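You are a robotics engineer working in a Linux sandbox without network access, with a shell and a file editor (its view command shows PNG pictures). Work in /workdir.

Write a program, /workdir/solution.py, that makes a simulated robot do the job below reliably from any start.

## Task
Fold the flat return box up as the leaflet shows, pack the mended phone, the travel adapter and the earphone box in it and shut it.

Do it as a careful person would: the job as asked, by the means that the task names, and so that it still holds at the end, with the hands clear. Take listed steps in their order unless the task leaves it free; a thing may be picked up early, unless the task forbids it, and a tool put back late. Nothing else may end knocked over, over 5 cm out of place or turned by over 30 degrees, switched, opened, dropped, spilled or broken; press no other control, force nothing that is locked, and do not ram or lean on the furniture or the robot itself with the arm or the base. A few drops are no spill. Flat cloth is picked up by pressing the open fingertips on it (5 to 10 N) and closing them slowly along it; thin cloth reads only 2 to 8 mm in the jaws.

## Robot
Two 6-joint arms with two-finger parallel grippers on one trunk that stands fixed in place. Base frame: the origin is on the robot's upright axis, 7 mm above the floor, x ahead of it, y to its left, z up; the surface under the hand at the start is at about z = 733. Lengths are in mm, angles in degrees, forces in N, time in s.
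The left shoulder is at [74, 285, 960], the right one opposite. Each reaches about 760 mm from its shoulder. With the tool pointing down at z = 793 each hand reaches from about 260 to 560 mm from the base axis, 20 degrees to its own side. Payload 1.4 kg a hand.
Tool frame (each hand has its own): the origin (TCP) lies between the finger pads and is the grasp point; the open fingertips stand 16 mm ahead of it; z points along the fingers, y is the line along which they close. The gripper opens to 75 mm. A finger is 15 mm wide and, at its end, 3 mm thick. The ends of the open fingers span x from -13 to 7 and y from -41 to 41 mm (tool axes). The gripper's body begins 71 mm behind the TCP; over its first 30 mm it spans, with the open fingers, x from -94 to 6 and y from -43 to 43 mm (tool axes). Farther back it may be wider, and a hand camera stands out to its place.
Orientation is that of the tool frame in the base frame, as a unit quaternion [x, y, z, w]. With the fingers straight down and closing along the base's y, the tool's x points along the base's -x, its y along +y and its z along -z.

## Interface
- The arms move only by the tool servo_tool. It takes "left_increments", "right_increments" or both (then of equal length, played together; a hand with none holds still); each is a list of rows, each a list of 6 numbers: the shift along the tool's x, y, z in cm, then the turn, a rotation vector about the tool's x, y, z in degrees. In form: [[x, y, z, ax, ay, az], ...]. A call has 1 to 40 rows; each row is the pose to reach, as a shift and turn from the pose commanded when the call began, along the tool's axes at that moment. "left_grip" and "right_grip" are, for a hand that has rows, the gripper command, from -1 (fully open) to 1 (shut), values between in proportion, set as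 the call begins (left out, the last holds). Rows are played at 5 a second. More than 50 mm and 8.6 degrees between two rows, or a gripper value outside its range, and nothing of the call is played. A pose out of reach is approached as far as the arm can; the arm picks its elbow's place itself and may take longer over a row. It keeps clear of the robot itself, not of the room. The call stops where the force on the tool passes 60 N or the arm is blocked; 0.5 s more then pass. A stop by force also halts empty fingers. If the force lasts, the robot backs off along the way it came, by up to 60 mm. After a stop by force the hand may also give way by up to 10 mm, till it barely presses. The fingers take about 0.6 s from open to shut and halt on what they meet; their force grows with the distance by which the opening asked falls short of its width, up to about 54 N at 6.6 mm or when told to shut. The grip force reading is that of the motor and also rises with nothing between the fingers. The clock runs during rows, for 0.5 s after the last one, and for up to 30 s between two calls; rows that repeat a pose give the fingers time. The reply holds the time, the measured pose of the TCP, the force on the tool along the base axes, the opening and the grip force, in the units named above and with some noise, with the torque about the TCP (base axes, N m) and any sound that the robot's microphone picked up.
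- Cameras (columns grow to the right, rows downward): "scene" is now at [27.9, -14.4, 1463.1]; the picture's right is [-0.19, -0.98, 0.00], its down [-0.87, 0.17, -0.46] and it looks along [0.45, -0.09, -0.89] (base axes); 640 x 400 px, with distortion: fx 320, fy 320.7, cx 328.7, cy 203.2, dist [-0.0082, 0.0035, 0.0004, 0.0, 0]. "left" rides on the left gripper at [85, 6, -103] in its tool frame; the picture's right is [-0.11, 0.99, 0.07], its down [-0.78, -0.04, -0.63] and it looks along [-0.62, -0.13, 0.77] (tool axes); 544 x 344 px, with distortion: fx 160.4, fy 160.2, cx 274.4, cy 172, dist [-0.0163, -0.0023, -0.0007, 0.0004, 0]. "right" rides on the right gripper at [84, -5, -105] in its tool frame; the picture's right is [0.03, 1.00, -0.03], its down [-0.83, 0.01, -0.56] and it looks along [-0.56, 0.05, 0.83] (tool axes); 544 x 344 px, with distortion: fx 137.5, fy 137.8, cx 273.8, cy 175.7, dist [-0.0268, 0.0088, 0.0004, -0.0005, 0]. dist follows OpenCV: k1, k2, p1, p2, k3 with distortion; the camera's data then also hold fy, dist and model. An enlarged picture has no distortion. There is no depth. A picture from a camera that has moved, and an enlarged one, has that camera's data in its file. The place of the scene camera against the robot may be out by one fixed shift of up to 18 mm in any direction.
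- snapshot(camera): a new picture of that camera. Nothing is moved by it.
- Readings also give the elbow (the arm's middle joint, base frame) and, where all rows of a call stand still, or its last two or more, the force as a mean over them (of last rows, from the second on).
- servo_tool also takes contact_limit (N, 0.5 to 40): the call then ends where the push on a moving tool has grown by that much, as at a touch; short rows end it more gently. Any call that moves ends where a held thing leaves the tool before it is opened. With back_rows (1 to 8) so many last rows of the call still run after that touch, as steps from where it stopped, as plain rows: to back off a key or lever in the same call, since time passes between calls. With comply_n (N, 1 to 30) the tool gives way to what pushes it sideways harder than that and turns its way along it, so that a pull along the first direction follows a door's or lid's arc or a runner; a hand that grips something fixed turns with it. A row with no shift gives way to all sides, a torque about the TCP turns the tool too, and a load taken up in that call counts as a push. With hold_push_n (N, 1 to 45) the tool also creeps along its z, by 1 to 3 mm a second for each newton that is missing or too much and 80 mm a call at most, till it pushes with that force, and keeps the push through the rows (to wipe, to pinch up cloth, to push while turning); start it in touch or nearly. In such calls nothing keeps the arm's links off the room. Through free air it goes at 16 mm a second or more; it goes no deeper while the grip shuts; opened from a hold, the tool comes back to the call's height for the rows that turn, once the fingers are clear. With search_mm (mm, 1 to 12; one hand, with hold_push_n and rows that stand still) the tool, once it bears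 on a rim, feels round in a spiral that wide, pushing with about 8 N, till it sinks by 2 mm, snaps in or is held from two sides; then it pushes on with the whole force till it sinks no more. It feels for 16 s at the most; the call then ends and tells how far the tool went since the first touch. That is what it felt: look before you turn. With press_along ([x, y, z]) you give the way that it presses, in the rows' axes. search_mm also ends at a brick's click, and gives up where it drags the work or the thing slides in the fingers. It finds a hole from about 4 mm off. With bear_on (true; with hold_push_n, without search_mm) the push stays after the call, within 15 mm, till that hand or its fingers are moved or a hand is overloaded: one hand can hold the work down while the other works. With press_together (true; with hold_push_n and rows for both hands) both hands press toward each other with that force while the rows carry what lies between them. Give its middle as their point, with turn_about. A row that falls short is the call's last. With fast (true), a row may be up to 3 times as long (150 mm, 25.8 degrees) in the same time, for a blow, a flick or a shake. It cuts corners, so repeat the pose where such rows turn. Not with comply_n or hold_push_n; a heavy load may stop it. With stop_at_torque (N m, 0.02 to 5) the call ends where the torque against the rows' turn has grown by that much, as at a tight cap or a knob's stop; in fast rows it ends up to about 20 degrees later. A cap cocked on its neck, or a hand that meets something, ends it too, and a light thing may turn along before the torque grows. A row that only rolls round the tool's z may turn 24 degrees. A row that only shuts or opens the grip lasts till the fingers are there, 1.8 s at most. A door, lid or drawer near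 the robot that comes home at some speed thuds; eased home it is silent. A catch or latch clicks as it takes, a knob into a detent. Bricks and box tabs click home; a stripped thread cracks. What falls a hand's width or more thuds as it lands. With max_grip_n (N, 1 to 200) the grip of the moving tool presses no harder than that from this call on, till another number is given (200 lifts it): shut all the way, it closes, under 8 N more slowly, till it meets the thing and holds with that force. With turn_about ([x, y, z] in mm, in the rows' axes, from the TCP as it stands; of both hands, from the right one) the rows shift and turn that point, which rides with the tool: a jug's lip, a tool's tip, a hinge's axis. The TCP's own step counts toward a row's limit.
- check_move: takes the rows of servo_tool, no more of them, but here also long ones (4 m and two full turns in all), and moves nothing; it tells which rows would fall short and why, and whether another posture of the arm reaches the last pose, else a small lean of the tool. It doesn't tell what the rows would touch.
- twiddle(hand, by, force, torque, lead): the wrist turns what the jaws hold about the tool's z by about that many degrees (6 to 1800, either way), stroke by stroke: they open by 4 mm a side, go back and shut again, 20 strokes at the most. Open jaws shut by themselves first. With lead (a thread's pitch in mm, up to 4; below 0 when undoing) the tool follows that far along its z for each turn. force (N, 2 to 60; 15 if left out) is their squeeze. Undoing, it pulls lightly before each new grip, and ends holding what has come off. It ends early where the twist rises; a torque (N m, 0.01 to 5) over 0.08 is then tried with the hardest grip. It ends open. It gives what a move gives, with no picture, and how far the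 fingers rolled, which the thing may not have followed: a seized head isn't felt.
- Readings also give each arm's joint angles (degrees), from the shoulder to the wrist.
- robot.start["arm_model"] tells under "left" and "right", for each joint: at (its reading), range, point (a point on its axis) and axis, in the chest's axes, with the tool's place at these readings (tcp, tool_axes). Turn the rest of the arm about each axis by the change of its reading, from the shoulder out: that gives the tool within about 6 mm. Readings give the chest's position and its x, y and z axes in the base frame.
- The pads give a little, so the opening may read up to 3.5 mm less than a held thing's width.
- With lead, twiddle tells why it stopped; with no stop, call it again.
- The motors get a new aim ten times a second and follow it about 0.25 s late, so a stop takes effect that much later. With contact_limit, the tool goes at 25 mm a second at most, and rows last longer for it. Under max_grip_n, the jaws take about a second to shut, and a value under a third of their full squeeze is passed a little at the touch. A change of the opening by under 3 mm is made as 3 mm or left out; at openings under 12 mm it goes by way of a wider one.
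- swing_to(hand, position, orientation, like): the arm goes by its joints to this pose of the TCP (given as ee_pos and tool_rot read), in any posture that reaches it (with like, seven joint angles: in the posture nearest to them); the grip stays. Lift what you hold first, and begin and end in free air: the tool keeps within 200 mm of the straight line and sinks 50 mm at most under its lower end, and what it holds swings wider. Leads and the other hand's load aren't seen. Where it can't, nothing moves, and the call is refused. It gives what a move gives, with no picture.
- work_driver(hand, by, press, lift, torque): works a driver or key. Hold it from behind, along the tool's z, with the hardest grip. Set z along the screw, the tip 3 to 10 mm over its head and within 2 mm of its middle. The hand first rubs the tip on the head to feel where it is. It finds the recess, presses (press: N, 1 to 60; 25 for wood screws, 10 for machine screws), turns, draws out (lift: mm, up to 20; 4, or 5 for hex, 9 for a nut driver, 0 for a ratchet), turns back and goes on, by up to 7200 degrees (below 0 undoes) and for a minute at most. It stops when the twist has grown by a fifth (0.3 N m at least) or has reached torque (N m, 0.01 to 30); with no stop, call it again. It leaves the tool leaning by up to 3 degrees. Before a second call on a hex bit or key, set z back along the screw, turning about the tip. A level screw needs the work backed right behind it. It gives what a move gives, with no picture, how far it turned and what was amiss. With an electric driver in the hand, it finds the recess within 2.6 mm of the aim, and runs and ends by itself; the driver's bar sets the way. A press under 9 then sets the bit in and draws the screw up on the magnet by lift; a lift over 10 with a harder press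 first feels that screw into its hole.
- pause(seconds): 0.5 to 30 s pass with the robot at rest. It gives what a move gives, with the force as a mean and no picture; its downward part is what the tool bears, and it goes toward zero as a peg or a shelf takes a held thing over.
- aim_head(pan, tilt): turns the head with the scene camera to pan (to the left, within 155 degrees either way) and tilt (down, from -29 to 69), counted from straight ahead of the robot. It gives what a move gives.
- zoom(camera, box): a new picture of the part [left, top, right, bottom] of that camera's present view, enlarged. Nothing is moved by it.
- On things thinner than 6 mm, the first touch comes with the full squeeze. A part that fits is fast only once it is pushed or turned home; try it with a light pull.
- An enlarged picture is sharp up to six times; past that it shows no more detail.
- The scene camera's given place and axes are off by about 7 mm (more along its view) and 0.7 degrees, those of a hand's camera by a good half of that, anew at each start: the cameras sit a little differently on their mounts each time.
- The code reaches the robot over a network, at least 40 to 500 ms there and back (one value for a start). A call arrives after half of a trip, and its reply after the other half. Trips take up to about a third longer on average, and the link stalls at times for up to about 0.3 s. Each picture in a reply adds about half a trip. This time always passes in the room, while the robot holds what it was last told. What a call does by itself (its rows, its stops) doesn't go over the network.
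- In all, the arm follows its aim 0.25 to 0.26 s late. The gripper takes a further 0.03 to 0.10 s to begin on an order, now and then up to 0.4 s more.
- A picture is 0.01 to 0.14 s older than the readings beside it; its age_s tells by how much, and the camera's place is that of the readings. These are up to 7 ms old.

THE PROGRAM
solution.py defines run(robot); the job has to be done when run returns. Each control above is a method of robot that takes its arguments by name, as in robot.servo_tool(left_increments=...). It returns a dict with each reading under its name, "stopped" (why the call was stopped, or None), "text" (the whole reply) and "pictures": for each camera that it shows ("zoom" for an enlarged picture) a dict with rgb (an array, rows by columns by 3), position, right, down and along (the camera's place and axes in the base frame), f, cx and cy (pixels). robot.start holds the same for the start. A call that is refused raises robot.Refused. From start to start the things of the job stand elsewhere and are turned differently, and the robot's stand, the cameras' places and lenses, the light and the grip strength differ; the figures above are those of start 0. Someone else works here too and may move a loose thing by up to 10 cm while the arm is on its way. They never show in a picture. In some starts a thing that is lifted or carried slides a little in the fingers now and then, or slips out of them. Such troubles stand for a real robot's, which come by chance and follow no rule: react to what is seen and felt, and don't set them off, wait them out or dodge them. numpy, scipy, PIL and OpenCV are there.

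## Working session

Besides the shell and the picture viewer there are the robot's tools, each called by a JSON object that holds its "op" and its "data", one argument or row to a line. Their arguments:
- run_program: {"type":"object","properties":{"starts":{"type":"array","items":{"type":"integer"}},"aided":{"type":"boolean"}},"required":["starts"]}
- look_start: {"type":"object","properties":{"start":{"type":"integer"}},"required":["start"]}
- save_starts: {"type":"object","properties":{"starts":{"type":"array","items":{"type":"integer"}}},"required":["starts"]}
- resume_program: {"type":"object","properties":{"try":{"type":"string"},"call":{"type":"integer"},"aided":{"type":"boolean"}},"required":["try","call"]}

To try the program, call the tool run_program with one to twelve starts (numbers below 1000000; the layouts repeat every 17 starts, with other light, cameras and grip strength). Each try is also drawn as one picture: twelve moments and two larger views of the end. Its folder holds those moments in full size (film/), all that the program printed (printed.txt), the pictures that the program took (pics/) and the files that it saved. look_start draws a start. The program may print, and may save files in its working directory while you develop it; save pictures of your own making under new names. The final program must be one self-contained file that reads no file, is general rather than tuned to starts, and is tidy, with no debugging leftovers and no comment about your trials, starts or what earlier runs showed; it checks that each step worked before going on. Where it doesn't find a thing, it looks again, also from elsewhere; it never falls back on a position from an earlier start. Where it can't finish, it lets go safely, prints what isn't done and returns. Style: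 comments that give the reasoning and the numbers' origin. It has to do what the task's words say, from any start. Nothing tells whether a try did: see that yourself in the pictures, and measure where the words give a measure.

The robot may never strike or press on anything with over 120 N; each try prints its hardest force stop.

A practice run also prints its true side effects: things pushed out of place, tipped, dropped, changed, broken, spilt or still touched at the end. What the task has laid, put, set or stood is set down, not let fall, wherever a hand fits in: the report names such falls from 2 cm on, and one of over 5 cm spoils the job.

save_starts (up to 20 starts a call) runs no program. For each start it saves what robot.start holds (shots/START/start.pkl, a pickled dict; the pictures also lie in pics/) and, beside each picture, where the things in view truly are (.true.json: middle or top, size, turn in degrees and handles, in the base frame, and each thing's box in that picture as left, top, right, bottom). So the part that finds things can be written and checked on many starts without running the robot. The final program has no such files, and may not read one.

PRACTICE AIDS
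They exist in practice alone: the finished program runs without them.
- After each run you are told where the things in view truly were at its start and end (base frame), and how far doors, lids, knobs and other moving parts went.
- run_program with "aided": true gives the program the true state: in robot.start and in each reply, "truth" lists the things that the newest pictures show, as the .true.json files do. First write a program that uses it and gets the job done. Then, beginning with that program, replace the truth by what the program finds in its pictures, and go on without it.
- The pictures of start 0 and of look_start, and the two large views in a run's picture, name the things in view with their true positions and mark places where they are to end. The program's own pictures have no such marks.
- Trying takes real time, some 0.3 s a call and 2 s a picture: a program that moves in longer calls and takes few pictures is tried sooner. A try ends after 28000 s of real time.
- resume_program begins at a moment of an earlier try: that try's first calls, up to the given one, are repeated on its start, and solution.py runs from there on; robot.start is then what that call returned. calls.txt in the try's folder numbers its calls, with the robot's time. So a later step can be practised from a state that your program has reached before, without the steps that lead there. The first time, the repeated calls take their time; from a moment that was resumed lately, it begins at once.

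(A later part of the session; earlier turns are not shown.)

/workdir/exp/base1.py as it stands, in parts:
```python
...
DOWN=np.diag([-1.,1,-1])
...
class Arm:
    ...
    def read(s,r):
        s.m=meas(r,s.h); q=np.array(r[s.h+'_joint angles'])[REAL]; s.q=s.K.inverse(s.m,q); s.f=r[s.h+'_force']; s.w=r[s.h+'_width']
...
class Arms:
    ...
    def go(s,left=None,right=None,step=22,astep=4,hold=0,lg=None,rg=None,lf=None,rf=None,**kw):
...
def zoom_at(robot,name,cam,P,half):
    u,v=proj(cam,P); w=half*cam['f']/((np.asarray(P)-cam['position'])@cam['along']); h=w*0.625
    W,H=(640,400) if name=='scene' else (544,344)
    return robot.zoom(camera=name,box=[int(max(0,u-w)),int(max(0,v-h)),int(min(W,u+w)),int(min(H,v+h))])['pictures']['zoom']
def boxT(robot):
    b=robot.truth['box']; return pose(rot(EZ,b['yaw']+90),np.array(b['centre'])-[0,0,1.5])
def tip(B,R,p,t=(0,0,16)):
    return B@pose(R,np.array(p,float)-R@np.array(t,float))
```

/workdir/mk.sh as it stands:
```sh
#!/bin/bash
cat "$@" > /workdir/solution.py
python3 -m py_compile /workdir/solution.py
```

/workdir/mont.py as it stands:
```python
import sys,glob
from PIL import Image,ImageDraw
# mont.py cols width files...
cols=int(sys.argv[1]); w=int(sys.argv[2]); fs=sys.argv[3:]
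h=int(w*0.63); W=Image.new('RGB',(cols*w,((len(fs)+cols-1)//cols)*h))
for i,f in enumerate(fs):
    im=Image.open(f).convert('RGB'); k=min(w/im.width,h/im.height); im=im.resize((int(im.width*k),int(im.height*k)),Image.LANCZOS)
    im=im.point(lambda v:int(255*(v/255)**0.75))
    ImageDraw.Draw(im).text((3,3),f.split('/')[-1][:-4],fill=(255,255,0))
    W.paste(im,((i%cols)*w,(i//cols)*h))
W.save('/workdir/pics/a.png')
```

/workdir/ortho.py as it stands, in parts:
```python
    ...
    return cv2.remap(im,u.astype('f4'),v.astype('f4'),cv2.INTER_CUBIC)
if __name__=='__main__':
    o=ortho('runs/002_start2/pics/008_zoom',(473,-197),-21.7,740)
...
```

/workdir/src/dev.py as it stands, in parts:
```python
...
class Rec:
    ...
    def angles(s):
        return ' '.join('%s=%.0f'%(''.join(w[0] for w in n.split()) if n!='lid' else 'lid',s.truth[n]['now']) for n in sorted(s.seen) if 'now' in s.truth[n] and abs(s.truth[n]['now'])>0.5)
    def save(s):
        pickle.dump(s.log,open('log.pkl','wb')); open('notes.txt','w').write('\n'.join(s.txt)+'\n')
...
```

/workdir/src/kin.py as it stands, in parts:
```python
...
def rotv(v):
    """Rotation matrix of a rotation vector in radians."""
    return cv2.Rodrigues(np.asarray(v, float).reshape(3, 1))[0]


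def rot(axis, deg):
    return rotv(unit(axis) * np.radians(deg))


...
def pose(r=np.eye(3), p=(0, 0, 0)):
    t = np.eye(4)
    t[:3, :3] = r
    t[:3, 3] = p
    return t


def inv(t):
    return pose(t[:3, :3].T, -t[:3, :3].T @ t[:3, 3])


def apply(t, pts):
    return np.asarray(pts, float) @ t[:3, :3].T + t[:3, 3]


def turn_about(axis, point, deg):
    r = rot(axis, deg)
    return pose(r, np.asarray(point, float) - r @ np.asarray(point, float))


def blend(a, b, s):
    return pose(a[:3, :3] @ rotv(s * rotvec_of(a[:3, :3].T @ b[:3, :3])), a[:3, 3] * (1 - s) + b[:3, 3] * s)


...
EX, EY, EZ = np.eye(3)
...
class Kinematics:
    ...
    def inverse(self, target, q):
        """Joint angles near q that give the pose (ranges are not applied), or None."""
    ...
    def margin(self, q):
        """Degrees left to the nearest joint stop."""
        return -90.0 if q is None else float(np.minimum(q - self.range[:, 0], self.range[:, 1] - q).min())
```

{"op": "run_program", "data": {
  "starts": [4],
  "aided": true
}}

```text
start 4: the program ran to its end; ended at 58 s after 45 calls; force stops 0; side effects: pb box is still touched; picture: runs/006_start4/film.png
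truly, at the start (base frame, mm): flat return box middle [418.0, -38.0, 739.0], turned -88.0 degrees; mended phone middle [517.0, 209.0, 746.0], turned -16.0 degrees; flat return box inside top [419.0, -38.0, 741.0], turned -88.0 degrees; travel adapter middle [469.0, -274.0, 749.0], turned 77.0 degrees; earphone box middle [380.0, -263.0, 748.0], turned -22.0 degrees; flat return box left front ear middle [316.0, 74.0, 739.0], turned to -0.0 degrees (shut 90.0, open 0.0); flat return box inner wall middle [266.0, -43.0, 739.0], turned to -0.0 degrees (shut 90.0, open 0.0); flat return box right front ear middle [324.0, -157.0, 739.0], turned to -0.0 degrees (shut 90.0, open 0.0); flat return box wall top middle [294.0, -42.0, 739.0], turned to -0.0 degrees (shut 90.0, open 0.0); flat return box front wall middle [322.0, -41.0, 739.0], turned to -0.0 degrees (shut 90.0, open 0.0); flat return box right side middle [422.0, -154.0, 739.0], turned to 0.0 degrees (shut 90.0, open 0.0); flat return box left side middle [414.0, 78.0, 739.0], turned to 0.0 degrees (shut 90.0, open 0.0); flat return box right back ear middle [518.0, -151.0, 739.0], turned to 0.0 degrees (shut 90.0, open 0.0); blue charging lead middle [332.0, 285.0, 740.0]; narrow blue plug middle [436.0, 229.0, 742.0], turned -76.0 degrees; flat return box left back ear middle [509.0, 81.0, 739.0], turned to 0.0 degrees (shut 90.0, open 0.0)
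truly, at the end (base frame, mm): flat return box middle [418.0, -37.0, 739.0], turned -88.0 degrees; mended phone middle [517.0, 209.0, 746.0], turned -16.0 degrees; flat return box inside top [420.0, -37.0, 741.0], turned -88.0 degrees; travel adapter middle [469.0, -274.0, 749.0], turned 77.0 degrees; earphone box middle [380.0, -263.0, 748.0], turned -22.0 degrees; flat return box left side middle [414.0, 79.0, 739.0], turned to 0.0 degrees (shut 90.0, open 0.0); flat return box right side middle [422.0, -153.0, 739.0], turned to 0.0 degrees (shut 90.0, open 0.0); flat return box left front ear middle [317.0, 76.0, 739.0], turned to 0.0 degrees (shut 90.0, open 0.0); flat return box front wall middle [322.0, -40.0, 739.0], turned to 0.0 degrees (shut 90.0, open 0.0); flat return box back wall middle [514.0, -33.0, 739.0], turned to 0.0 degrees (shut 90.0, open 0.0); flat return box left back ear middle [510.0, 83.0, 739.0], turned to 0.0 degrees (shut 90.0, open 0.0); flat return box wall top middle [294.0, -41.0, 739.0], turned to -0.0 degrees (shut 90.0, open 0.0); flat return box right front ear middle [325.0, -156.0, 739.0], turned to 0.0 degrees (shut 90.0, open 0.0); flat return box right back ear middle [518.0, -149.0, 739.0], turned to 0.0 degrees (shut 90.0, open 0.0); narrow blue plug middle [436.0, 229.0, 742.0], turned -76.0 degrees; flat return box inner wall middle [267.0, -42.0, 739.0], turned to -0.0 degrees (shut 90.0, open 0.0)
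truly, parts that move: flat return box left front ear turns from 90 (shut) to 0 (open) degrees: -0 at the start, -0 to -0 on the way, 0 at the end; flat return box inner wall turns from 90 (shut) to 0 (open) degrees: -0 at the start, -0 to -0 on the way, -0 at the end; flat return box right front ear turns from 90 (shut) to 0 (open) degrees: -0 at the start, -0 to -0 on the way, 0 at the end; flat return box wall top turns from 90 (shut) to 0 (open) degrees: -0 at the start, -0 to -0 on the way, -0 at the end; flat return box front wall turns from 90 (shut) to 0 (open) degrees: -0 at the start, -0 to -0 on the way, 0 at the end; flat return box right side turns from 90 (shut) to 0 (open) degrees: 0 at the start, 0 to 0 on the way, 0 at the end; flat return box left side turns from 90 (shut) to 0 (open) degrees: 0 at the start, 0 to 0 on the way, 0 at the end; flat return box right back ear turns from 90 (shut) to 0 (open) degrees: 0 at the start, 0 to 0 on the way, 0 at the end
```

```bash
cd /workdir; d=$(ls -d runs/*|tail -1); cat $d/notes.txt; python3 mont.py 3 420 $d/pics/*zoom.png
```

```text
[3]  r p [413.4, -70.4, 749.4] e [-5.6, -4.4, -2.0] F [-0.2, -2.6, 29.6] w 0.0  [418, -37, 739, -88, 0] 
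[6] (20, 8) l p [411.3, 119.0, 747.3] e [-1.3, 1.6, -0.2] F [-0.1, -0.6, 0.2] w 0.0  [418, -37, 739, -88, 0] 
[8]  l p [411.0, 114.9, 747.3] e [-0.3, -2.1, 0.0] F [-0.4, 0.6, 0.4] w 0.0  [418, -37, 739, -88, 0] 
[9]  l p [410.5, 114.2, 747.6] e [-0.5, 1.3, 0.3] F [1.0, 3.1, 1.0] w 0.0  [418, -37, 739, -88, 0] 
[10]  l p [410.5, 114.1, 747.6] e [0.0, 1.9, 0.0] F [0.7, 4.2, 1.7] w 0.0  [418, -37, 739, -88, 0] 
[11]  l p [409.9, 113.3, 747.5] e [-0.6, 1.1, -0.1] F [0.6, 8.7, 2.4] w 0.0  [418, -37, 739, -88, 0] 
[13]  l p [409.9, 113.3, 747.5] e [-0.6, 1.1, -3.1] F [1.5, 8.3, 1.6] w 0.0  [418, -37, 739, -88, 0] 
[14]  l p [404.3, 92.5, 753.1] e [-6.2, -19.7, -0.5] F [0.6, 0.2, -0.9] w 0.0  [418, -37, 739, -88, 0] 
[17] (45, 6) l p [413.3, 125.0, 743.5] e [0.9, 1.8, -0.3] F [-1.6, -0.1, 0.6] w 0.0  [418, -37, 739, -88, 0] 
[19]  l p [415.8, 120.7, 743.6] e [2.5, -2.3, 0.1] F [-1.0, 0.4, 0.9] w 0.0  [418, -37, 739, -88, 0] 
[20]  l p [414.8, 113.4, 742.6] e [-1.0, -5.3, -1.0] F [-0.4, -0.8, 1.6] w 0.0  [418, -37, 739, -88, 0] 
[21]  l p [413.4, 105.9, 741.3] e [-1.4, -5.5, -1.3] F [-1.4, -0.1, 1.3] w 0.0  [418, -37, 739, -88, 0] 
[22]  l p [413.0, 99.2, 744.2] e [-1.8, -12.2, 1.6] F [-2.3, 0.6, 0.5] w 0.0  [418, -37, 739, -88, 0] 
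[24]  l p [412.8, 98.9, 744.5] e [-2.0, -12.5, -1.1] F [1.3, -0.5, -0.8] w 0.0  [418, -37, 739, -88, 0] 
[27] (45, 14) l p [412.2, 122.4, 745.6] e [-0.2, -0.8, 1.8] F [-1.1, 0.4, 1.1] w 0.0  [418, -37, 739, -88, 0] 
[29]  l p [411.1, 117.0, 745.9] e [-1.1, -3.4, 0.3] F [-0.1, -0.1, 1.2] w 0.0  [418, -37, 739, -88, 0] 
[30]  l p [409.2, 108.9, 745.8] e [-1.9, -6.1, -0.1] F [0.7, 0.8, 0.7] w 0.0  [418, -37, 739, -88, 0] 
[31]  l p [405.7, 102.2, 746.1] e [-3.5, -4.7, 0.3] F [1.1, 0.0, -0.7] w 0.0  [418, -37, 739, -88, 0] 
[32]  l p [395.9, 73.4, 759.8] e [-13.3, -33.5, 14.0] F [-1.0, 0.0, -0.5] w 0.0  [418, -37, 739, -88, 0] 
[34]  l p [396.0, 72.7, 760.7] e [-13.2, -34.2, 11.9] F [0.8, -0.2, -1.8] w 0.0  [418, -37, 739, -88, 0] 
[37] (60, 8) l p [414.4, 127.6, 740.3] e [2.1, 1.8, -0.2] F [-1.5, -0.6, 1.1] w 0.0  [418, -37, 739, -88, 0] 
[39]  l p [416.1, 123.6, 740.8] e [1.7, -2.0, 0.5] F [-1.5, 0.2, 0.9] w 0.0  [418, -37, 739, -88, 0] 
[40]  l p [413.5, 115.3, 740.9] e [-2.6, -6.3, 0.1] F [-1.2, 0.3, 0.8] w 0.0  [418, -37, 739, -88, 0] 
[41]  l p [412.6, 107.3, 741.2] e [-0.9, -6.0, 0.3] F [-1.6, 0.5, 1.3] w 0.0  [418, -37, 739, -88, 0] 
[42]  l p [411.1, 98.7, 744.6] e [-2.4, -14.6, 3.7] F [-1.4, 0.5, 0.6] w 0.0  [418, -37, 739, -88, 0] 
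[44]  l p [410.2, 98.6, 744.7] e [-3.3, -14.7, 0.8] F [0.7, 0.4, -1.5] w 0.0  [418, -37, 739, -88, 0] 
```

View /workdir/pics/a.png

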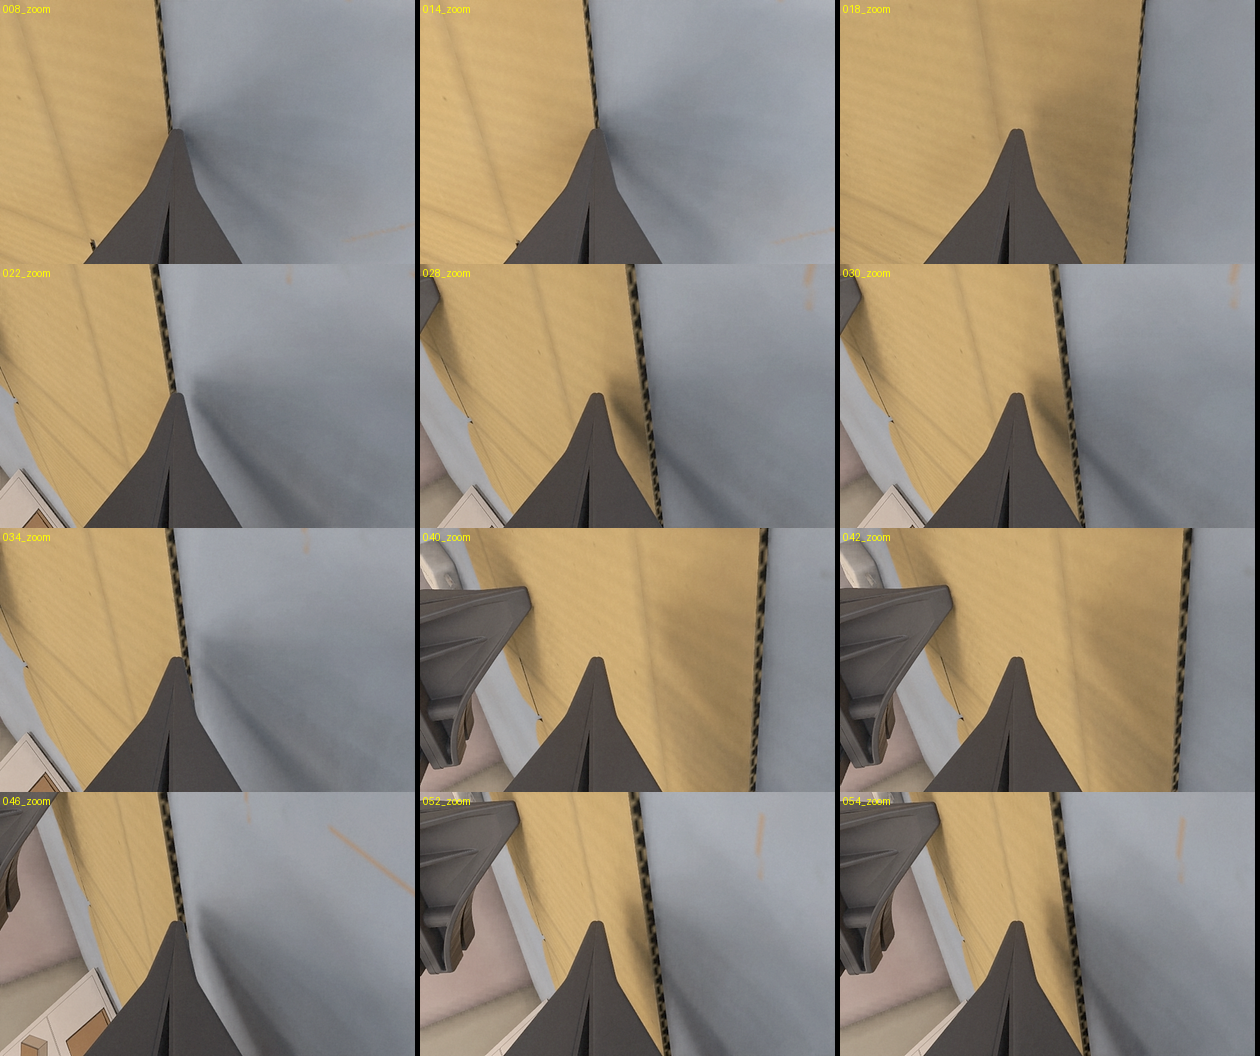

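```bash
cd /workdir; cat > exp/e3.py <<'E'

def main(robot):
    A=Arms(robot); sc=robot.start['pictures']['scene']; B=boxT(robot); B[:3,:3]=np.eye(3)
    rng=np.random.default_rng(int(B[0,3]))
    park={'left':pose(DOWN,(290,330,900)),'right':pose(DOWN,(270,-380,900))}
    A.go(left=park['left'],right=park['right'],lg=0,rg=0)
    robot.snapshot(camera='scene'); zoom_at(robot,'scene',sc,apply(B,(50,0,0)),400)
    for h,sg in (('left',1),('right',-1)):
        a=A.a[h]; n=0
        for g in (75,40,0):
            A.go(**{h:a.des,h[0]+'g':g},hold=5)
            robot.tag=('tips',h); robot.zoom(camera=h,box=[190,100,360,207])
        while n<26:
            R=rot(EZ,rng.uniform(-80,80))@DOWN; R=rotv(np.radians([rng.uniform(-15,50)*-sg,rng.uniform(-40,25),0]))@R
            t=tip(B,R,(rng.uniform(-110,130),rng.uniform(-100,140)*sg,rng.uniform(60,140)))
            if a.K.margin(a.K.inverse(t,a.qd))<6: continue
            if min(a.K.margin(a.K.inverse(blend(a.des,t,s),a.qd)) for s in (.25,.5,.75))<5: continue
            A.go(**{h:t},hold=2); n+=1
            robot.tag=('cal',h); robot.snapshot(camera=h)
        for tx,ty in ((0,0),(30,0),(55,0),(0,-35),(0,20)):
            R=rot(EX,-sg*tx)@rot(EY,ty)@DOWN
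            A.go(**{h:tip(B,R,(-20,0,50))})
            A.go(**{h:tip(B,R,(-20,0,-5)),h[0]+'f':(0,0,-3)},step=8,hold=2)
            robot.tag=('touch',h); robot.snapshot(camera=h)
            if tx<50 and ty==0:
                A.go(**{h:a.m,h[0]+'f':(0,0,-20)},hold=5)
                robot.tag=('press',h); robot.snapshot(camera=h)
            A.go(**{h:tip(B,R,(-20,0,50)),h[0]+'f':(0,0,0)},step=10)
        A.go(**{h:park[h]})
E
./mk.sh src/kin.py src/dev.py exp/base1.py exp/e3.py
```

```text
(no output)
```

{"op": "run_program", "data": {
  "starts": [4,9,12],
  "aided": true
}}

```text
start 4: the program ran to its end; ended at 175 s after 81 calls; force stops 0; side effects: none; picture: runs/007_start4/film.png
truly, at the start (base frame, mm): flat return box middle [418.0, -38.0, 739.0], turned -88.0 degrees; mended phone middle [517.0, 209.0, 746.0], turned -16.0 degrees; flat return box inside top [419.0, -38.0, 741.0], turned -88.0 degrees; travel adapter middle [469.0, -274.0, 749.0], turned 77.0 degrees; earphone box middle [380.0, -263.0, 748.0], turned -22.0 degrees; flat return box left front ear middle [316.0, 74.0, 739.0], turned to -0.0 degrees (shut 90.0, open 0.0); flat return box inner wall middle [266.0, -43.0, 739.0], turned to -0.0 degrees (shut 90.0, open 0.0); flat return box right front ear middle [324.0, -157.0, 739.0], turned to -0.0 degrees (shut 90.0, open 0.0); flat return box wall top middle [294.0, -42.0, 739.0], turned to -0.0 degrees (shut 90.0, open 0.0); flat return box front wall middle [322.0, -41.0, 739.0], turned to -0.0 degrees (shut 90.0, open 0.0); flat return box right side middle [422.0, -154.0, 739.0], turned to 0.0 degrees (shut 90.0, open 0.0); flat return box left side middle [414.0, 78.0, 739.0], turned to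 0.0 degrees (shut 90.0, open 0.0); flat return box right back ear middle [518.0, -151.0, 739.0], turned to 0.0 degrees (shut 90.0, open 0.0); blue charging lead middle [332.0, 285.0, 740.0]; narrow blue plug middle [436.0, 229.0, 742.0], turned -76.0 degrees; flat return box left back ear middle [509.0, 81.0, 739.0], turned to 0.0 degrees (shut 90.0, open 0.0)
truly, at the end (base frame, mm): flat return box middle [420.0, -38.0, 739.0], turned -88.0 degrees; mended phone middle [517.0, 209.0, 746.0], turned -16.0 degrees; flat return box inside top [422.0, -38.0, 741.0], turned -88.0 degrees; travel adapter middle [469.0, -274.0, 749.0], turned 77.0 degrees; earphone box middle [380.0, -263.0, 748.0], turned -22.0 degrees; flat return box front wall middle [324.0, -42.0, 739.0], turned to 0.0 degrees (shut 90.0, open 0.0); flat return box wall top middle [296.0, -43.0, 739.0], turned to -0.0 degrees (shut 90.0, open 0.0); flat return box right side middle [424.0, -154.0, 739.0], turned to 0.0 degrees (shut 90.0, open 0.0); flat return box inner wall middle [268.0, -43.0, 739.0], turned to -0.0 degrees (shut 90.0, open 0.0); flat return box right front ear middle [326.0, -158.0, 739.0], turned to 0.0 degrees (shut 90.0, open 0.0); flat return box left side middle [416.0, 78.0, 739.0], turned to 0.0 degrees (shut 90.0, open 0.0); flat return box back wall middle [516.0, -35.0, 739.0], turned to -0.0 degrees (shut 90.0, open 0.0); flat return box left front ear middle [318.0, 74.0, 739.0], turned to 0.0 degrees (shut 90.0, open 0.0); flat return box right back ear middle [520.0, -151.0, 739.0], turned to 0.0 degrees (shut 90.0, open 0.0); flat return box left back ear middle [511.0, 81.0, 739.0], turned to 0.0 degrees (shut 90.0, open 0.0); flat return box lid middle [607.0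, -32.0, 739.0], turned to -0.0 degrees (shut 90.0, open 0.0)
truly, parts that move: flat return box left front ear turns from 90 (shut) to 0 (open) degrees: -0 at the start, -0 to -0 on the way, 0 at the end; flat return box inner wall turns from 90 (shut) to 0 (open) degrees: -0 at the start, -0 to -0 on the way, -0 at the end; flat return box right front ear turns from 90 (shut) to 0 (open) degrees: -0 at the start, -0 to -0 on the way, 0 at the end; flat return box wall top turns from 90 (shut) to 0 (open) degrees: -0 at the start, -0 to -0 on the way, -0 at the end; flat return box front wall turns from 90 (shut) to 0 (open) degrees: -0 at the start, -0 to -0 on the way, 0 at the end; flat return box right side turns from 90 (shut) to 0 (open) degrees: 0 at the start, 0 to 0 on the way, 0 at the end; flat return box left side turns from 90 (shut) to 0 (open) degrees: 0 at the start, 0 to 0 on the way, 0 at the end; flat return box right back ear turns from 90 (shut) to 0 (open) degrees: 0 at the start, 0 to 0 on the way, 0 at the end
on.py", line 131, in run
    try: main(REC)
         ~~~~^^^^^
  File "solution.py", line 224, in main
    A.go(**{h:tip(B,R,(-20,0,50))})
    ~~~~^^^^^^^^^^^^^^^^^^^^^^^^^^^
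  File "solution.py", line 170, in go
    for h in P: P[h]=s.a[h].rows(P[h]+[P[h][-1]]*(n-len(P[h])),lf if h=='left' else rf)
                     ~~~~~~~~~~~^^^^^^^^^^^^^^^^^^^^^^^^^^^^^^^^^^^^^^^^^^^^^^^^^^^^^^^
  File "solution.py", line 150, in rows
    if s.K.margin(q)<1: raise Exception('unreachable %s %s'%(s.h,q))
                        ^^^^^^^^^^^^^^^^^^^^^^^^^^^^^^^^^^^^^^^^^^^^
Exception: unreachable left None

start 9: the program ran to its end; ended at 196 s after 81 calls; force stops 0; side effects: none; picture: runs/007_start9/film.png
truly, at the start (base frame, mm): flat return box middle [459.0, 4.0, 743.0], turned -90.0 degrees; mended phone middle [354.0, 244.0, 750.0], turned -31.0 degrees; flat return box inside top [461.0, 4.0, 745.0], turned -90.0 degrees; travel adapter middle [520.0, -229.0, 753.0], turned 150.0 degrees; earphone box middle [326.0, -193.0, 753.0], turned 164.0 degrees; flat return box right front ear middle [361.0, -112.0, 743.0], turned to -0.0 degrees (shut 90.0, open 0.0); flat return box right side middle [458.0, -112.0, 743.0], turned to 0.0 degrees (shut 90.0, open 0.0); flat return box wall top middle [335.0, 5.0, 743.0], turned to -0.0 degrees (shut 90.0, open 0.0); flat return box front wall middle [363.0, 4.0, 743.0], turned to -0.0 degrees (shut 90.0, open 0.0); flat return box left front ear middle [362.0, 120.0, 743.0], turned to -0.0 degrees (shut 90.0, open 0.0); flat return box inner wall middle [307.0, 5.0, 743.0], turned to -0.0 degrees (shut 90.0, open 0.0); flat return box right back ear middle [554.0, -113.0, 743.0], turned to 0.0 degrees (shut 90.0, open 0.0); flat return box left side middle [460.0, 120.0, 743.0], turned to 0.0 degrees (shut 90.0, open 0.0); flat return box back wall middle [555.0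, 3.0, 743.0], turned to -0.0 degrees (shut 90.0, open 0.0); narrow blue plug middle [384.0, 331.0, 746.0], turned -87.0 degrees; flat return box right lid wing middle [649.0, -103.0, 743.0], turned to 0.0 degrees (shut 90.0, open 0.0)
truly, at the end (base frame, mm): flat return box middle [476.0, -4.0, 743.0], turned -90.0 degrees; mended phone middle [354.0, 244.0, 750.0], turned -31.0 degrees; flat return box inside top [478.0, -4.0, 745.0], turned -90.0 degrees; travel adapter middle [520.0, -229.0, 753.0], turned 150.0 degrees; earphone box middle [326.0, -193.0, 753.0], turned 164.0 degrees; flat return box front wall middle [380.0, -4.0, 743.0], turned to 0.0 degrees (shut 90.0, open 0.0); flat return box wall top middle [352.0, -4.0, 743.0], turned to -0.0 degrees (shut 90.0, open 0.0); flat return box inner wall middle [324.0, -4.0, 743.0], turned to -0.0 degrees (shut 90.0, open 0.0); flat return box left side middle [476.0, 112.0, 743.0], turned to 0.0 degrees (shut 90.0, open 0.0); flat return box left front ear middle [379.0, 112.0, 743.0], turned to 0.0 degrees (shut 90.0, open 0.0); flat return box right side middle [476.0, -120.0, 743.0], turned to 0.0 degrees (shut 90.0, open 0.0); flat return box right front ear middle [378.0, -120.0, 743.0], turned to 0.0 degrees (shut 90.0, open 0.0); flat return box back wall middle [572.0, -4.0, 743.0], turned to -0.0 degrees (shut 90.0, open 0.0); flat return box left back ear middle [572.0, 112.0, 743.0], turned to 0.0 degrees (shut 90.0, open 0.0); flat return box right back ear middle [571.0, -120.0, 743.0], turned to 0.0 degrees (shut 90.0, open 0.0); flat return box lid middle [663.0, -5.0, 743.0], turned to 0.0 degrees (shut 90.0, open 0.0)
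truly, parts that move: flat return box right front ear turns from 90 (shut) to 0 (open) degrees: -0 at the start, -0 to -0 on the way, 0 at the end; flat return box right side turns from 90 (shut) to 0 (open) degrees: 0 at the start, 0 to 0 on the way, 0 at the end; flat return box wall top turns from 90 (shut) to 0 (open) degrees: -0 at the start, -0 to -0 on the way, -0 at the end; flat return box front wall turns from 90 (shut) to 0 (open) degrees: -0 at the start, -0 to -0 on the way, 0 at the end; flat return box left front ear turns from 90 (shut) to 0 (open) degrees: -0 at the start, -0 to -0 on the way, 0 at the end; flat return box inner wall turns from 90 (shut) to 0 (open) degrees: -0 at the start, -0 to -0 on the way, -0 at the end; flat return box right back ear turns from 90 (shut) to 0 (open) degrees: 0 at the start, 0 to 0 on the way, 0 at the end; flat return box left side turns from 90 (shut) to 0 (open) degrees: 0 at the start, 0 to 0 on the way, 0 at the end
on.py", line 131, in run
    try: main(REC)
         ~~~~^^^^^
  File "solution.py", line 224, in main
    A.go(**{h:tip(B,R,(-20,0,50))})
    ~~~~^^^^^^^^^^^^^^^^^^^^^^^^^^^
  File "solution.py", line 170, in go
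    for h in P: P[h]=s.a[h].rows(P[h]+[P[h][-1]]*(n-len(P[h])),lf if h=='left' else rf)
                     ~~~~~~~~~~~^^^^^^^^^^^^^^^^^^^^^^^^^^^^^^^^^^^^^^^^^^^^^^^^^^^^^^^
  File "solution.py", line 150, in rows
    if s.K.margin(q)<1: raise Exception('unreachable %s %s'%(s.h,q))
                        ^^^^^^^^^^^^^^^^^^^^^^^^^^^^^^^^^^^^^^^^^^^^
Exception: unreachable left None

start 12: the program ran to its end; ended at 174 s after 81 calls; force stops 0; side effects: none; picture: runs/007_start12/film.png
truly, at the start (base frame, mm): flat return box middle [414.0, -1.0, 746.0], turned -96.0 degrees; mended phone middle [294.0, 243.0, 752.0], turned -109.0 degrees; flat return box inside top [416.0, -1.0, 747.0], turned -96.0 degrees; travel adapter middle [595.0, -258.0, 755.0], turned -102.0 degrees; earphone box middle [371.0, -306.0, 754.0], turned 121.0 degrees; flat return box left front ear middle [328.0, 124.0, 746.0], turned to -0.0 degrees (shut 90.0, open 0.0); flat return box wall top middle [291.0, 11.0, 746.0], turned to -0.0 degrees (shut 90.0, open 0.0); flat return box front wall middle [318.0, 9.0, 746.0], turned to -0.0 degrees (shut 90.0, open 0.0); flat return box inner wall middle [263.0, 14.0, 746.0], turned to -0.0 degrees (shut 90.0, open 0.0); flat return box left side middle [425.0, 115.0, 746.0], turned to 0.0 degrees (shut 90.0, open 0.0); flat return box right front ear middle [306.0, -107.0, 746.0], turned to -0.0 degrees (shut 90.0, open 0.0); flat return box right side middle [403.0, -116.0, 746.0], turned to 0.0 degrees (shut 90.0, open 0.0); flat return box left back ear middle [521.0, 105.0, 746.0], turned to 0.0 degrees (shut 90.0, open 0.0); narrow blue plug middle [389.0, 301.0, 748.0], turned -112.0 degrees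; flat return box back wall middle [510.0, -10.0, 746.0], turned to -0.0 degrees (shut 90.0, open 0.0); flat return box right back ear middle [498.0, -125.0, 746.0], turned to 0.0 degrees (shut 90.0, open 0.0)
truly, at the end (base frame, mm): flat return box middle [414.0, -1.0, 746.0], turned -96.0 degrees; mended phone middle [294.0, 243.0, 752.0], turned -109.0 degrees; flat return box inside top [416.0, -1.0, 748.0], turned -96.0 degrees; travel adapter middle [595.0, -258.0, 755.0], turned -102.0 degrees; earphone box middle [371.0, -306.0, 754.0], turned 121.0 degrees; flat return box front wall middle [319.0, 8.0, 746.0], turned to 0.0 degrees (shut 90.0, open 0.0); flat return box wall top middle [291.0, 11.0, 746.0], turned to -0.0 degrees (shut 90.0, open 0.0); flat return box right side middle [403.0, -117.0, 746.0], turned to 0.0 degrees (shut 90.0, open 0.0); flat return box inner wall middle [264.0, 14.0, 746.0], turned to -0.0 degrees (shut 90.0, open 0.0); flat return box right front ear middle [306.0, -107.0, 746.0], turned to 0.0 degrees (shut 90.0, open 0.0); flat return box back wall middle [510.0, -10.0, 746.0], turned to 0.0 degrees (shut 90.0, open 0.0); flat return box left side middle [426.0, 115.0, 746.0], turned to 0.0 degrees (shut 90.0, open 0.0); flat return box left front ear middle [329.0, 124.0, 746.0], turned to 0.0 degrees (shut 90.0, open 0.0); flat return box right back ear middle [498.0, -126.0, 746.0], turned to 0.0 degrees (shut 90.0, open 0.0); flat return box left back ear middle [521.0, 105.0, 746.0], turned to 0.0 degrees (shut 90.0, open 0.0); flat return box lid middle [601.0, -19.0, 746.0], turned to -0.0 degrees (shut 90.0, open 0.0)
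truly, parts that move: flat return box left front ear turns from 90 (shut) to 0 (open) degrees: -0 at the start, -0 to -0 on the way, 0 at the end; flat return box wall top turns from 90 (shut) to 0 (open) degrees: -0 at the start, -0 to -0 on the way, -0 at the end; flat return box front wall turns from 90 (shut) to 0 (open) degrees: -0 at the start, -0 to -0 on the way, 0 at the end; flat return box inner wall turns from 90 (shut) to 0 (open) degrees: -0 at the start, -0 to -0 on the way, -0 at the end; flat return box left side turns from 90 (shut) to 0 (open) degrees: 0 at the start, 0 to 0 on the way, 0 at the end; flat return box right front ear turns from 90 (shut) to 0 (open) degrees: -0 at the start, -0 to -0 on the way, 0 at the end; flat return box right side turns from 90 (shut) to 0 (open) degrees: 0 at the start, 0 to 0 on the way, 0 at the end; flat return box left back ear turns from 90 (shut) to 0 (open) degrees: 0 at the start, 0 to 0 on the way, 0 at the end
on.py", line 131, in run
    try: main(REC)
         ~~~~^^^^^
  File "solution.py", line 224, in main
    A.go(**{h:tip(B,R,(-20,0,50))})
    ~~~~^^^^^^^^^^^^^^^^^^^^^^^^^^^
  File "solution.py", line 170, in go
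    for h in P: P[h]=s.a[h].rows(P[h]+[P[h][-1]]*(n-len(P[h])),lf if h=='left' else rf)
                     ~~~~~~~~~~~^^^^^^^^^^^^^^^^^^^^^^^^^^^^^^^^^^^^^^^^^^^^^^^^^^^^^^^
  File "solution.py", line 150, in rows
    if s.K.margin(q)<1: raise Exception('unreachable %s %s'%(s.h,q))
                        ^^^^^^^^^^^^^^^^^^^^^^^^^^^^^^^^^^^^^^^^^^^^
Exception: unreachable left None
```

```bash
cd /workdir; cat > src/model.py <<'E'


# ---------------------------------------------------------------- the box
# Box frame: origin on the table under the middle of the floor panel, x toward the lid, y to the left, z up.
# The die-cut (mm) was measured in enlarged pictures of the flat blank.
CARD = 3.0
HALF_X, HALF_Y, WALL = 71.5, 91.5, 49.2


def _both_halves(points):
    return points + [(x, -y) for x, y in points[::-1]]


def _panels():
    """name: (parent, a point of the crease, the axis of the fold, the flat outline counter-clockwise)."""
    p = {"floor": (None, None, None, _both_halves([(71.5, 91.5), (-71.5, 91.5)])),
         "front": ("floor", (-71.5, 0), EY, _both_halves([(-71.5, 92.8), (-120.7, 92.8)])),
         "top": ("front", (-120.7, 0), EY, _both_halves([(-120.7, 88.6), (-127.4, 88.6)])),
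         "inner": ("top", (-127.4, 0), EY, _both_halves([(-127.4, 88.6), (-174.3, 85.6), (-174.3, 67.5), (-177.3, 65.5),
                                                         (-177.3, 35), (-174.3, 33)])),
         "back": ("floor", (71.5, 0), -EY, _both_halves([(121, 91.5), (71.5, 91.5)])),
         "lid": ("back", (121, 0), -EY, _both_halves([(253.5, 87.2), (121, 87.2)])),
         "flap": ("lid", (253.5, 0), -EY, _both_halves([(293.5, 72), (253.5, 82)]))}
    for s, side in ((1, "left"), (-1, "right")):
        def half(points):
            return [(x, s * y) for x, y in points][::s]
        p[side + " side"] = ("floor", (0, s * 91.5), s * EX, half([(68.5, 91.5), (68.5, 140.6), (-68.5, 140.6), (-68.5, 91.5)]))
        p[side + " front ear"] = (side + " side", (-68.3, 0), EY,
                                  half([(-68.3, 94.7), (-68.3, 138.5), (-108.3, 138.5), (-128, 128.3), (-128, 94.7)]))
        p[side + " back ear"] = (side + " side", (68.3, 0), -EY,
                                 half([(125.3, 94.8), (125.3, 128.4), (105.7, 138.5), (68.3, 138.5), (68.3, 94.8)]))
        p[side + " wing"] = ("lid", (0, s * 87.2), s * EX,
                             half([(247.3, 87.2), (232.5, 127.7), (172.4, 127.7), (156.6, 120), (143.7, 111.5), (135, 103.5),
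                                   (129, 94.5), (127.5, 87.2)]))
    return p


PANELS = _panels()
FOLDS = [n for n in PANELS if n != "floor"]
SLOTS = [[(-67, y0), (-67, y1), (-62.3, y1), (-62.3, y0)] for y0, y1 in ((32, 68.6), (-68.6, -32))]


def panel_poses(angles):
    """Each panel's motion from its place in the flat blank, in the box frame."""
    out = {}
    for name, (parent, point, axis, _) in PANELS.items():
        out[name] = np.eye(4) if parent is None else \
            out[parent] @ turn_about(axis, (*point, CARD / 2), angles.get(name, 0.0))
    return out


def _cut_edges(spacing=4.0):
    """Points along the cut edges of each panel, with their outward normals."""
    out = {}
    outlines = {n: np.array(v[3], np.float32) for n, v in PANELS.items()}
    for name, outline in outlines.items():
        rows = []
        for k, loop in enumerate([outline] + ([np.array(s) for s in SLOTS] if name == "floor" else [])):
            for a, b in zip(loop, np.roll(loop, -1, 0)):
                length = np.linalg.norm(b - a)
                normal = np.array([b[1] - a[1], a[0] - b[0]]) / length
                count = int((length - 3) / spacing)
                for i in range(count):
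                    p = a + (b - a) * (0.5 + (i - (count - 1) / 2) * spacing / length)
                    probe = tuple(float(v) for v in p + 0.8 * normal)
                    if k or all(cv2.pointPolygonTest(o, probe, False) < 0 for o in outlines.values()):
                        rows.append([*p, CARD / 2, *normal, 0])
        out[name] = np.array(rows).reshape(-1, 6)
    return out


CUT_EDGES = _cut_edges()


# ---------------------------------------------------------------- cameras
class View:
    """A picture with its lens and the pose of its camera (x right, y down, z along)."""

    def __init__(self, picture):
        self.rgb = np.asarray(picture["rgb"], np.float32)
        self.f = np.array([picture["f"], picture.get("fy", picture["f"])], float)
        self.centre = np.array([picture["cx"], picture["cy"]], float)
        self.dist = np.array(picture.get("dist", np.zeros(5)), float)
        axes = np.array([picture["right"], picture["down"], picture["along"]], float).T
        self.given = pose(Rotation.from_matrix(axes).as_matrix(), picture["position"])
        self.pose = self.given
        self.size = np.array(self.rgb.shape[1::-1])

    def project(self, points, camera=None):
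        """Pixels of points; those behind the camera or far outside its view come out far off the picture."""
        c = apply(inv(self.pose if camera is None else camera), points)
        z = np.maximum(c[..., 2], 1e-3)
        x, y = c[..., 0] / z, c[..., 1] / z
        k1, k2, p1, p2 = self.dist[:4]
        r2 = np.minimum(x * x + y * y, 6.0)
        k = 1 + k1 * r2 + k2 * r2 * r2
        near = r2 < 6.0
        return np.stack([x * k + near * (2 * p1 * x * y + p2 * (r2 + 2 * x * x)),
                         y * k + near * (2 * p2 * x * y + p1 * (r2 + 2 * y * y))], -1) * self.f + self.centre

    def rays(self, pixels):
        matrix = np.array([[self.f[0], 0, self.centre[0]], [0, self.f[1], self.centre[1]], [0, 0, 1]])
        xy = cv2.undistortPoints(np.asarray(pixels, float).reshape(-1, 1, 2), matrix, self.dist).reshape(-1, 2)
        return np.c_[xy, np.ones(len(xy))] @ self.pose[:3, :3].T

    def on_plane(self, pixels, z):
        d = self.rays(pixels)
        return self.pose[:3, 3] + d * ((z - self.pose[2, 3]) / d[:, 2:])

    def inside(self, pixels, border=2):
        return ((pixels > border) & (pixels < self.size - 1 - border)).all(-1)


def sample(image, pixels):
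    p = np.clip(pixels, -10, 3000).astype(np.float32)
    return cv2.remap(image, p[..., 0], p[..., 1], cv2.INTER_LINEAR, borderMode=cv2.BORDER_REPLICATE)


def twist(v):
    """A small motion from three shifts (mm) and three turns (degrees)."""
    return pose(rotv(np.radians(v[3:6])), v[:3])
E
cat > off.py <<'E'
import sys,pickle,glob,json,os
from PIL import Image
for f in os.environ.get('SRC','src/kin.py src/model.py').split(): exec(open('/workdir/'+f).read())
np.set_printoptions(precision=2,suppress=True,linewidth=200)
def meas(r,h): return pose(Rotation.from_quat(r[h+'_tool_rot']).as_matrix(), r[h+'_ee_pos'])
def load(run):
    """list of (index, tag, picture dict with rgb, last readings, truth)"""
    L=pickle.load(open(run+'/log.pkl','rb')); out=[]
    files=[f for f in sorted(glob.glob(run+'/pics/*.png'),key=lambda f:int(os.path.basename(f).split('_')[0])) if not os.path.basename(f).startswith('000')]
    last=L[0][2]; k=0
    for i,(n,kw,r,tag) in enumerate(L):
        if 'left_ee_pos' in r: last=r
        if i==0: continue
        for c,p in r['pictures'].items():
            if k>=len(files): break
            p=dict(p); p['rgb']=np.array(Image.open(files[k]).convert('RGB')); p['file']=files[k]; p['camera']=kw.get('camera'); k+=1
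            out.append((i,tag,p,last,{t['name']:t for t in r.get('truth') or []}))
    return L,out
def boxT(T):
    b=T['flat return box']; return pose(rot(EZ,b['yaw']+90),np.array(b['centre'])-[0,0,1.5])
E
cat > cal1.py <<'E'
from off import *
ALL=np.vstack(list(CUT_EDGES.values())); NAME=sum([[n]*len(v) for n,v in CUT_EDGES.items()],[])
def edges(v,cam,rng):
    P=ALL[:,:3].copy(); N=ALL[:,3:]
    facing=((cam[:3,3]-P)*N).sum(1)>0
    P[:,2]=np.where(facing,1.9,3)
    u=v.project(P,cam); t=v.project(P+np.cross(EZ,N),cam)-u; n=np.c_[t[:,1],-t[:,0]]; n/=np.linalg.norm(n,axis=1)[:,None]+1e-9
    n*=np.sign(((v.project(P+N,cam)-u)*n).sum(1))[:,None]
    s=np.arange(-rng-3,rng+3.01,.5)
    pr=sample(v.rgb,u[:,None]+s[None,:,None]*n[:,None])
    f=pr[...,0]-pr[...,2]; g=f[:,:-4]-f[:,4:]; sg=s[2:-2]
    lum=pr.mean(2)
    sc=g*np.exp(-.5*(sg/rng)**2); sc[:,:4]=0; sc[:,-4:]=0
    k=np.clip(sc.argmax(1),4,len(sg)-5); I=np.arange(len(k))
    w=np.clip(g[I[:,None],k[:,None]+np.arange(-4,5)]-.2*g[I,k][:,None],0,None)
    d=sg[k]+(w*np.arange(-4,5)*.5).sum(1)/(w.sum(1)+1e-9)
    out=pr[I,k+2+5]; ins=pr[I,k+2-5]
    ok=v.inside(u+d[:,None]*n,4)&v.inside(u,2)&(g[I,k]>20)&(out[:,2]>ins[:,2]*1.05)
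    return P[ok],(u+d[:,None]*n)[ok],n[ok],np.where(ok)[0],facing[ok]
def fit(v,cam,rngs=(16,12,8,5,3,2,2)):
    for rng in rngs:
        P,u,n,idx,fa=edges(v,cam,rng)
        for it in range(3):
            res=lambda x:((v.project(P,cam@twist(x))-u)*n).sum(1)
            r=res(np.zeros(6)); J=np.stack([(res(e*.01)-r)/.01 for e in np.eye(6)],1)
            w=1/(1+(r/(rng*.25))**2); H=J.T@(J*w[:,None])
            cam=cam@twist(-np.linalg.solve(H+np.eye(6)*rng*rng*.01,J.T@(w*r)))
    return cam,r,idx,H,fa
if __name__=='__main__':
  for run in sys.argv[1:]:
    L,O=load(run); res=[]; corr={}
    for i,tag,p,last,T in O:
        if not tag or tag[0]=='tips': continue
        v=View(p); B=boxT(T); c0=inv(B)@v.given
        cam,r,idx,H,fa=fit(v,c0@corr.get(tag[1],np.eye(4)))
        if np.median(abs(r))<.3: corr[tag[1]]=inv(c0)@cam
        res.append(dict(tag=tag,cam=cam,H=H,B=B,last=last,given=v.given,r=r,idx=idx,fa=fa,f=v.f))
        if len(res) in(1,5,27,31):
            im=cv2.resize(p['rgb'],None,fx=2,fy=2,interpolation=cv2.INTER_CUBIC)
            for q in v.project(ALL[idx,:3],cam): cv2.circle(im,(int(q[0]*2+1),int(q[1]*2+1)),1,(255,0,0),-1)
            Image.fromarray(im).save(f'pics/c{len(res):02d}.png')
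    print(run,[(len(x['r']),round(float(np.median(abs(x['r']))),2)) for x in res])
    pickle.dump((L[0][2],res),open(run+'/cal.pkl','wb'))
E
python3 cal1.py runs/007*; python3 mont.py 2 800 pics/c??.png
```

```text
runs/007_start12 [(209, 0.07), (223, 0.09), (260, 0.12), (178, 0.05), (250, 0.09), (224, 0.08), (266, 0.08), (125, 0.06), (239, 0.08), (224, 0.09), (176, 0.06), (167, 0.13), (204, 0.11), (217, 0.09), (177, 0.08), (178, 0.08), (282, 0.1), (226, 0.08), (221, 0.09), (232, 0.07), (233, 0.1), (213, 0.07), (185, 0.06), (170, 0.09), (177, 0.09), (210, 0.08), (153, 0.08), (155, 0.06), (127, 0.08), (124, 0.05), (92, 0.07), (138, 0.14)]
runs/007_start4 [(53, 0.43), (85, 0.33), (206, 0.12), (274, 0.08), (156, 0.09), (170, 0.08), (138, 0.09), (181, 0.09), (208, 0.11), (185, 0.16), (257, 0.07), (48, 0.92), (226, 0.09), (208, 0.08), (230, 0.08), (250, 0.13), (28, 0.7), (67, 0.18), (124, 0.42), (183, 0.08), (112, 0.66), (147, 0.26), (264, 0.08), (144, 0.07), (209, 0.07), (233, 0.11), (142, 0.07), (144, 0.06), (141, 0.06), (139, 0.06), (76, 0.06), (154, 0.38)]
runs/007_start9 [(271, 0.09), (226, 0.06), (227, 0.08), (236, 0.1), (198, 0.07), (212, 0.1), (289, 0.1), (207, 0.09), (261, 0.09), (171, 0.06), (232, 0.08), (265, 0.08), (210, 0.08), (274, 0.09), (206, 0.07), (206, 0.05), (219, 0.08), (255, 0.09), (125, 0.06), (207, 0.09), (184, 0.08), (261, 0.09), (205, 0.06), (173, 0.09), (202, 0.07), (196, 0.07), (154, 0.07), (152, 0.07), (167, 0.08), (163, 0.08), (77, 0.07), (194, 0.1)]
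```

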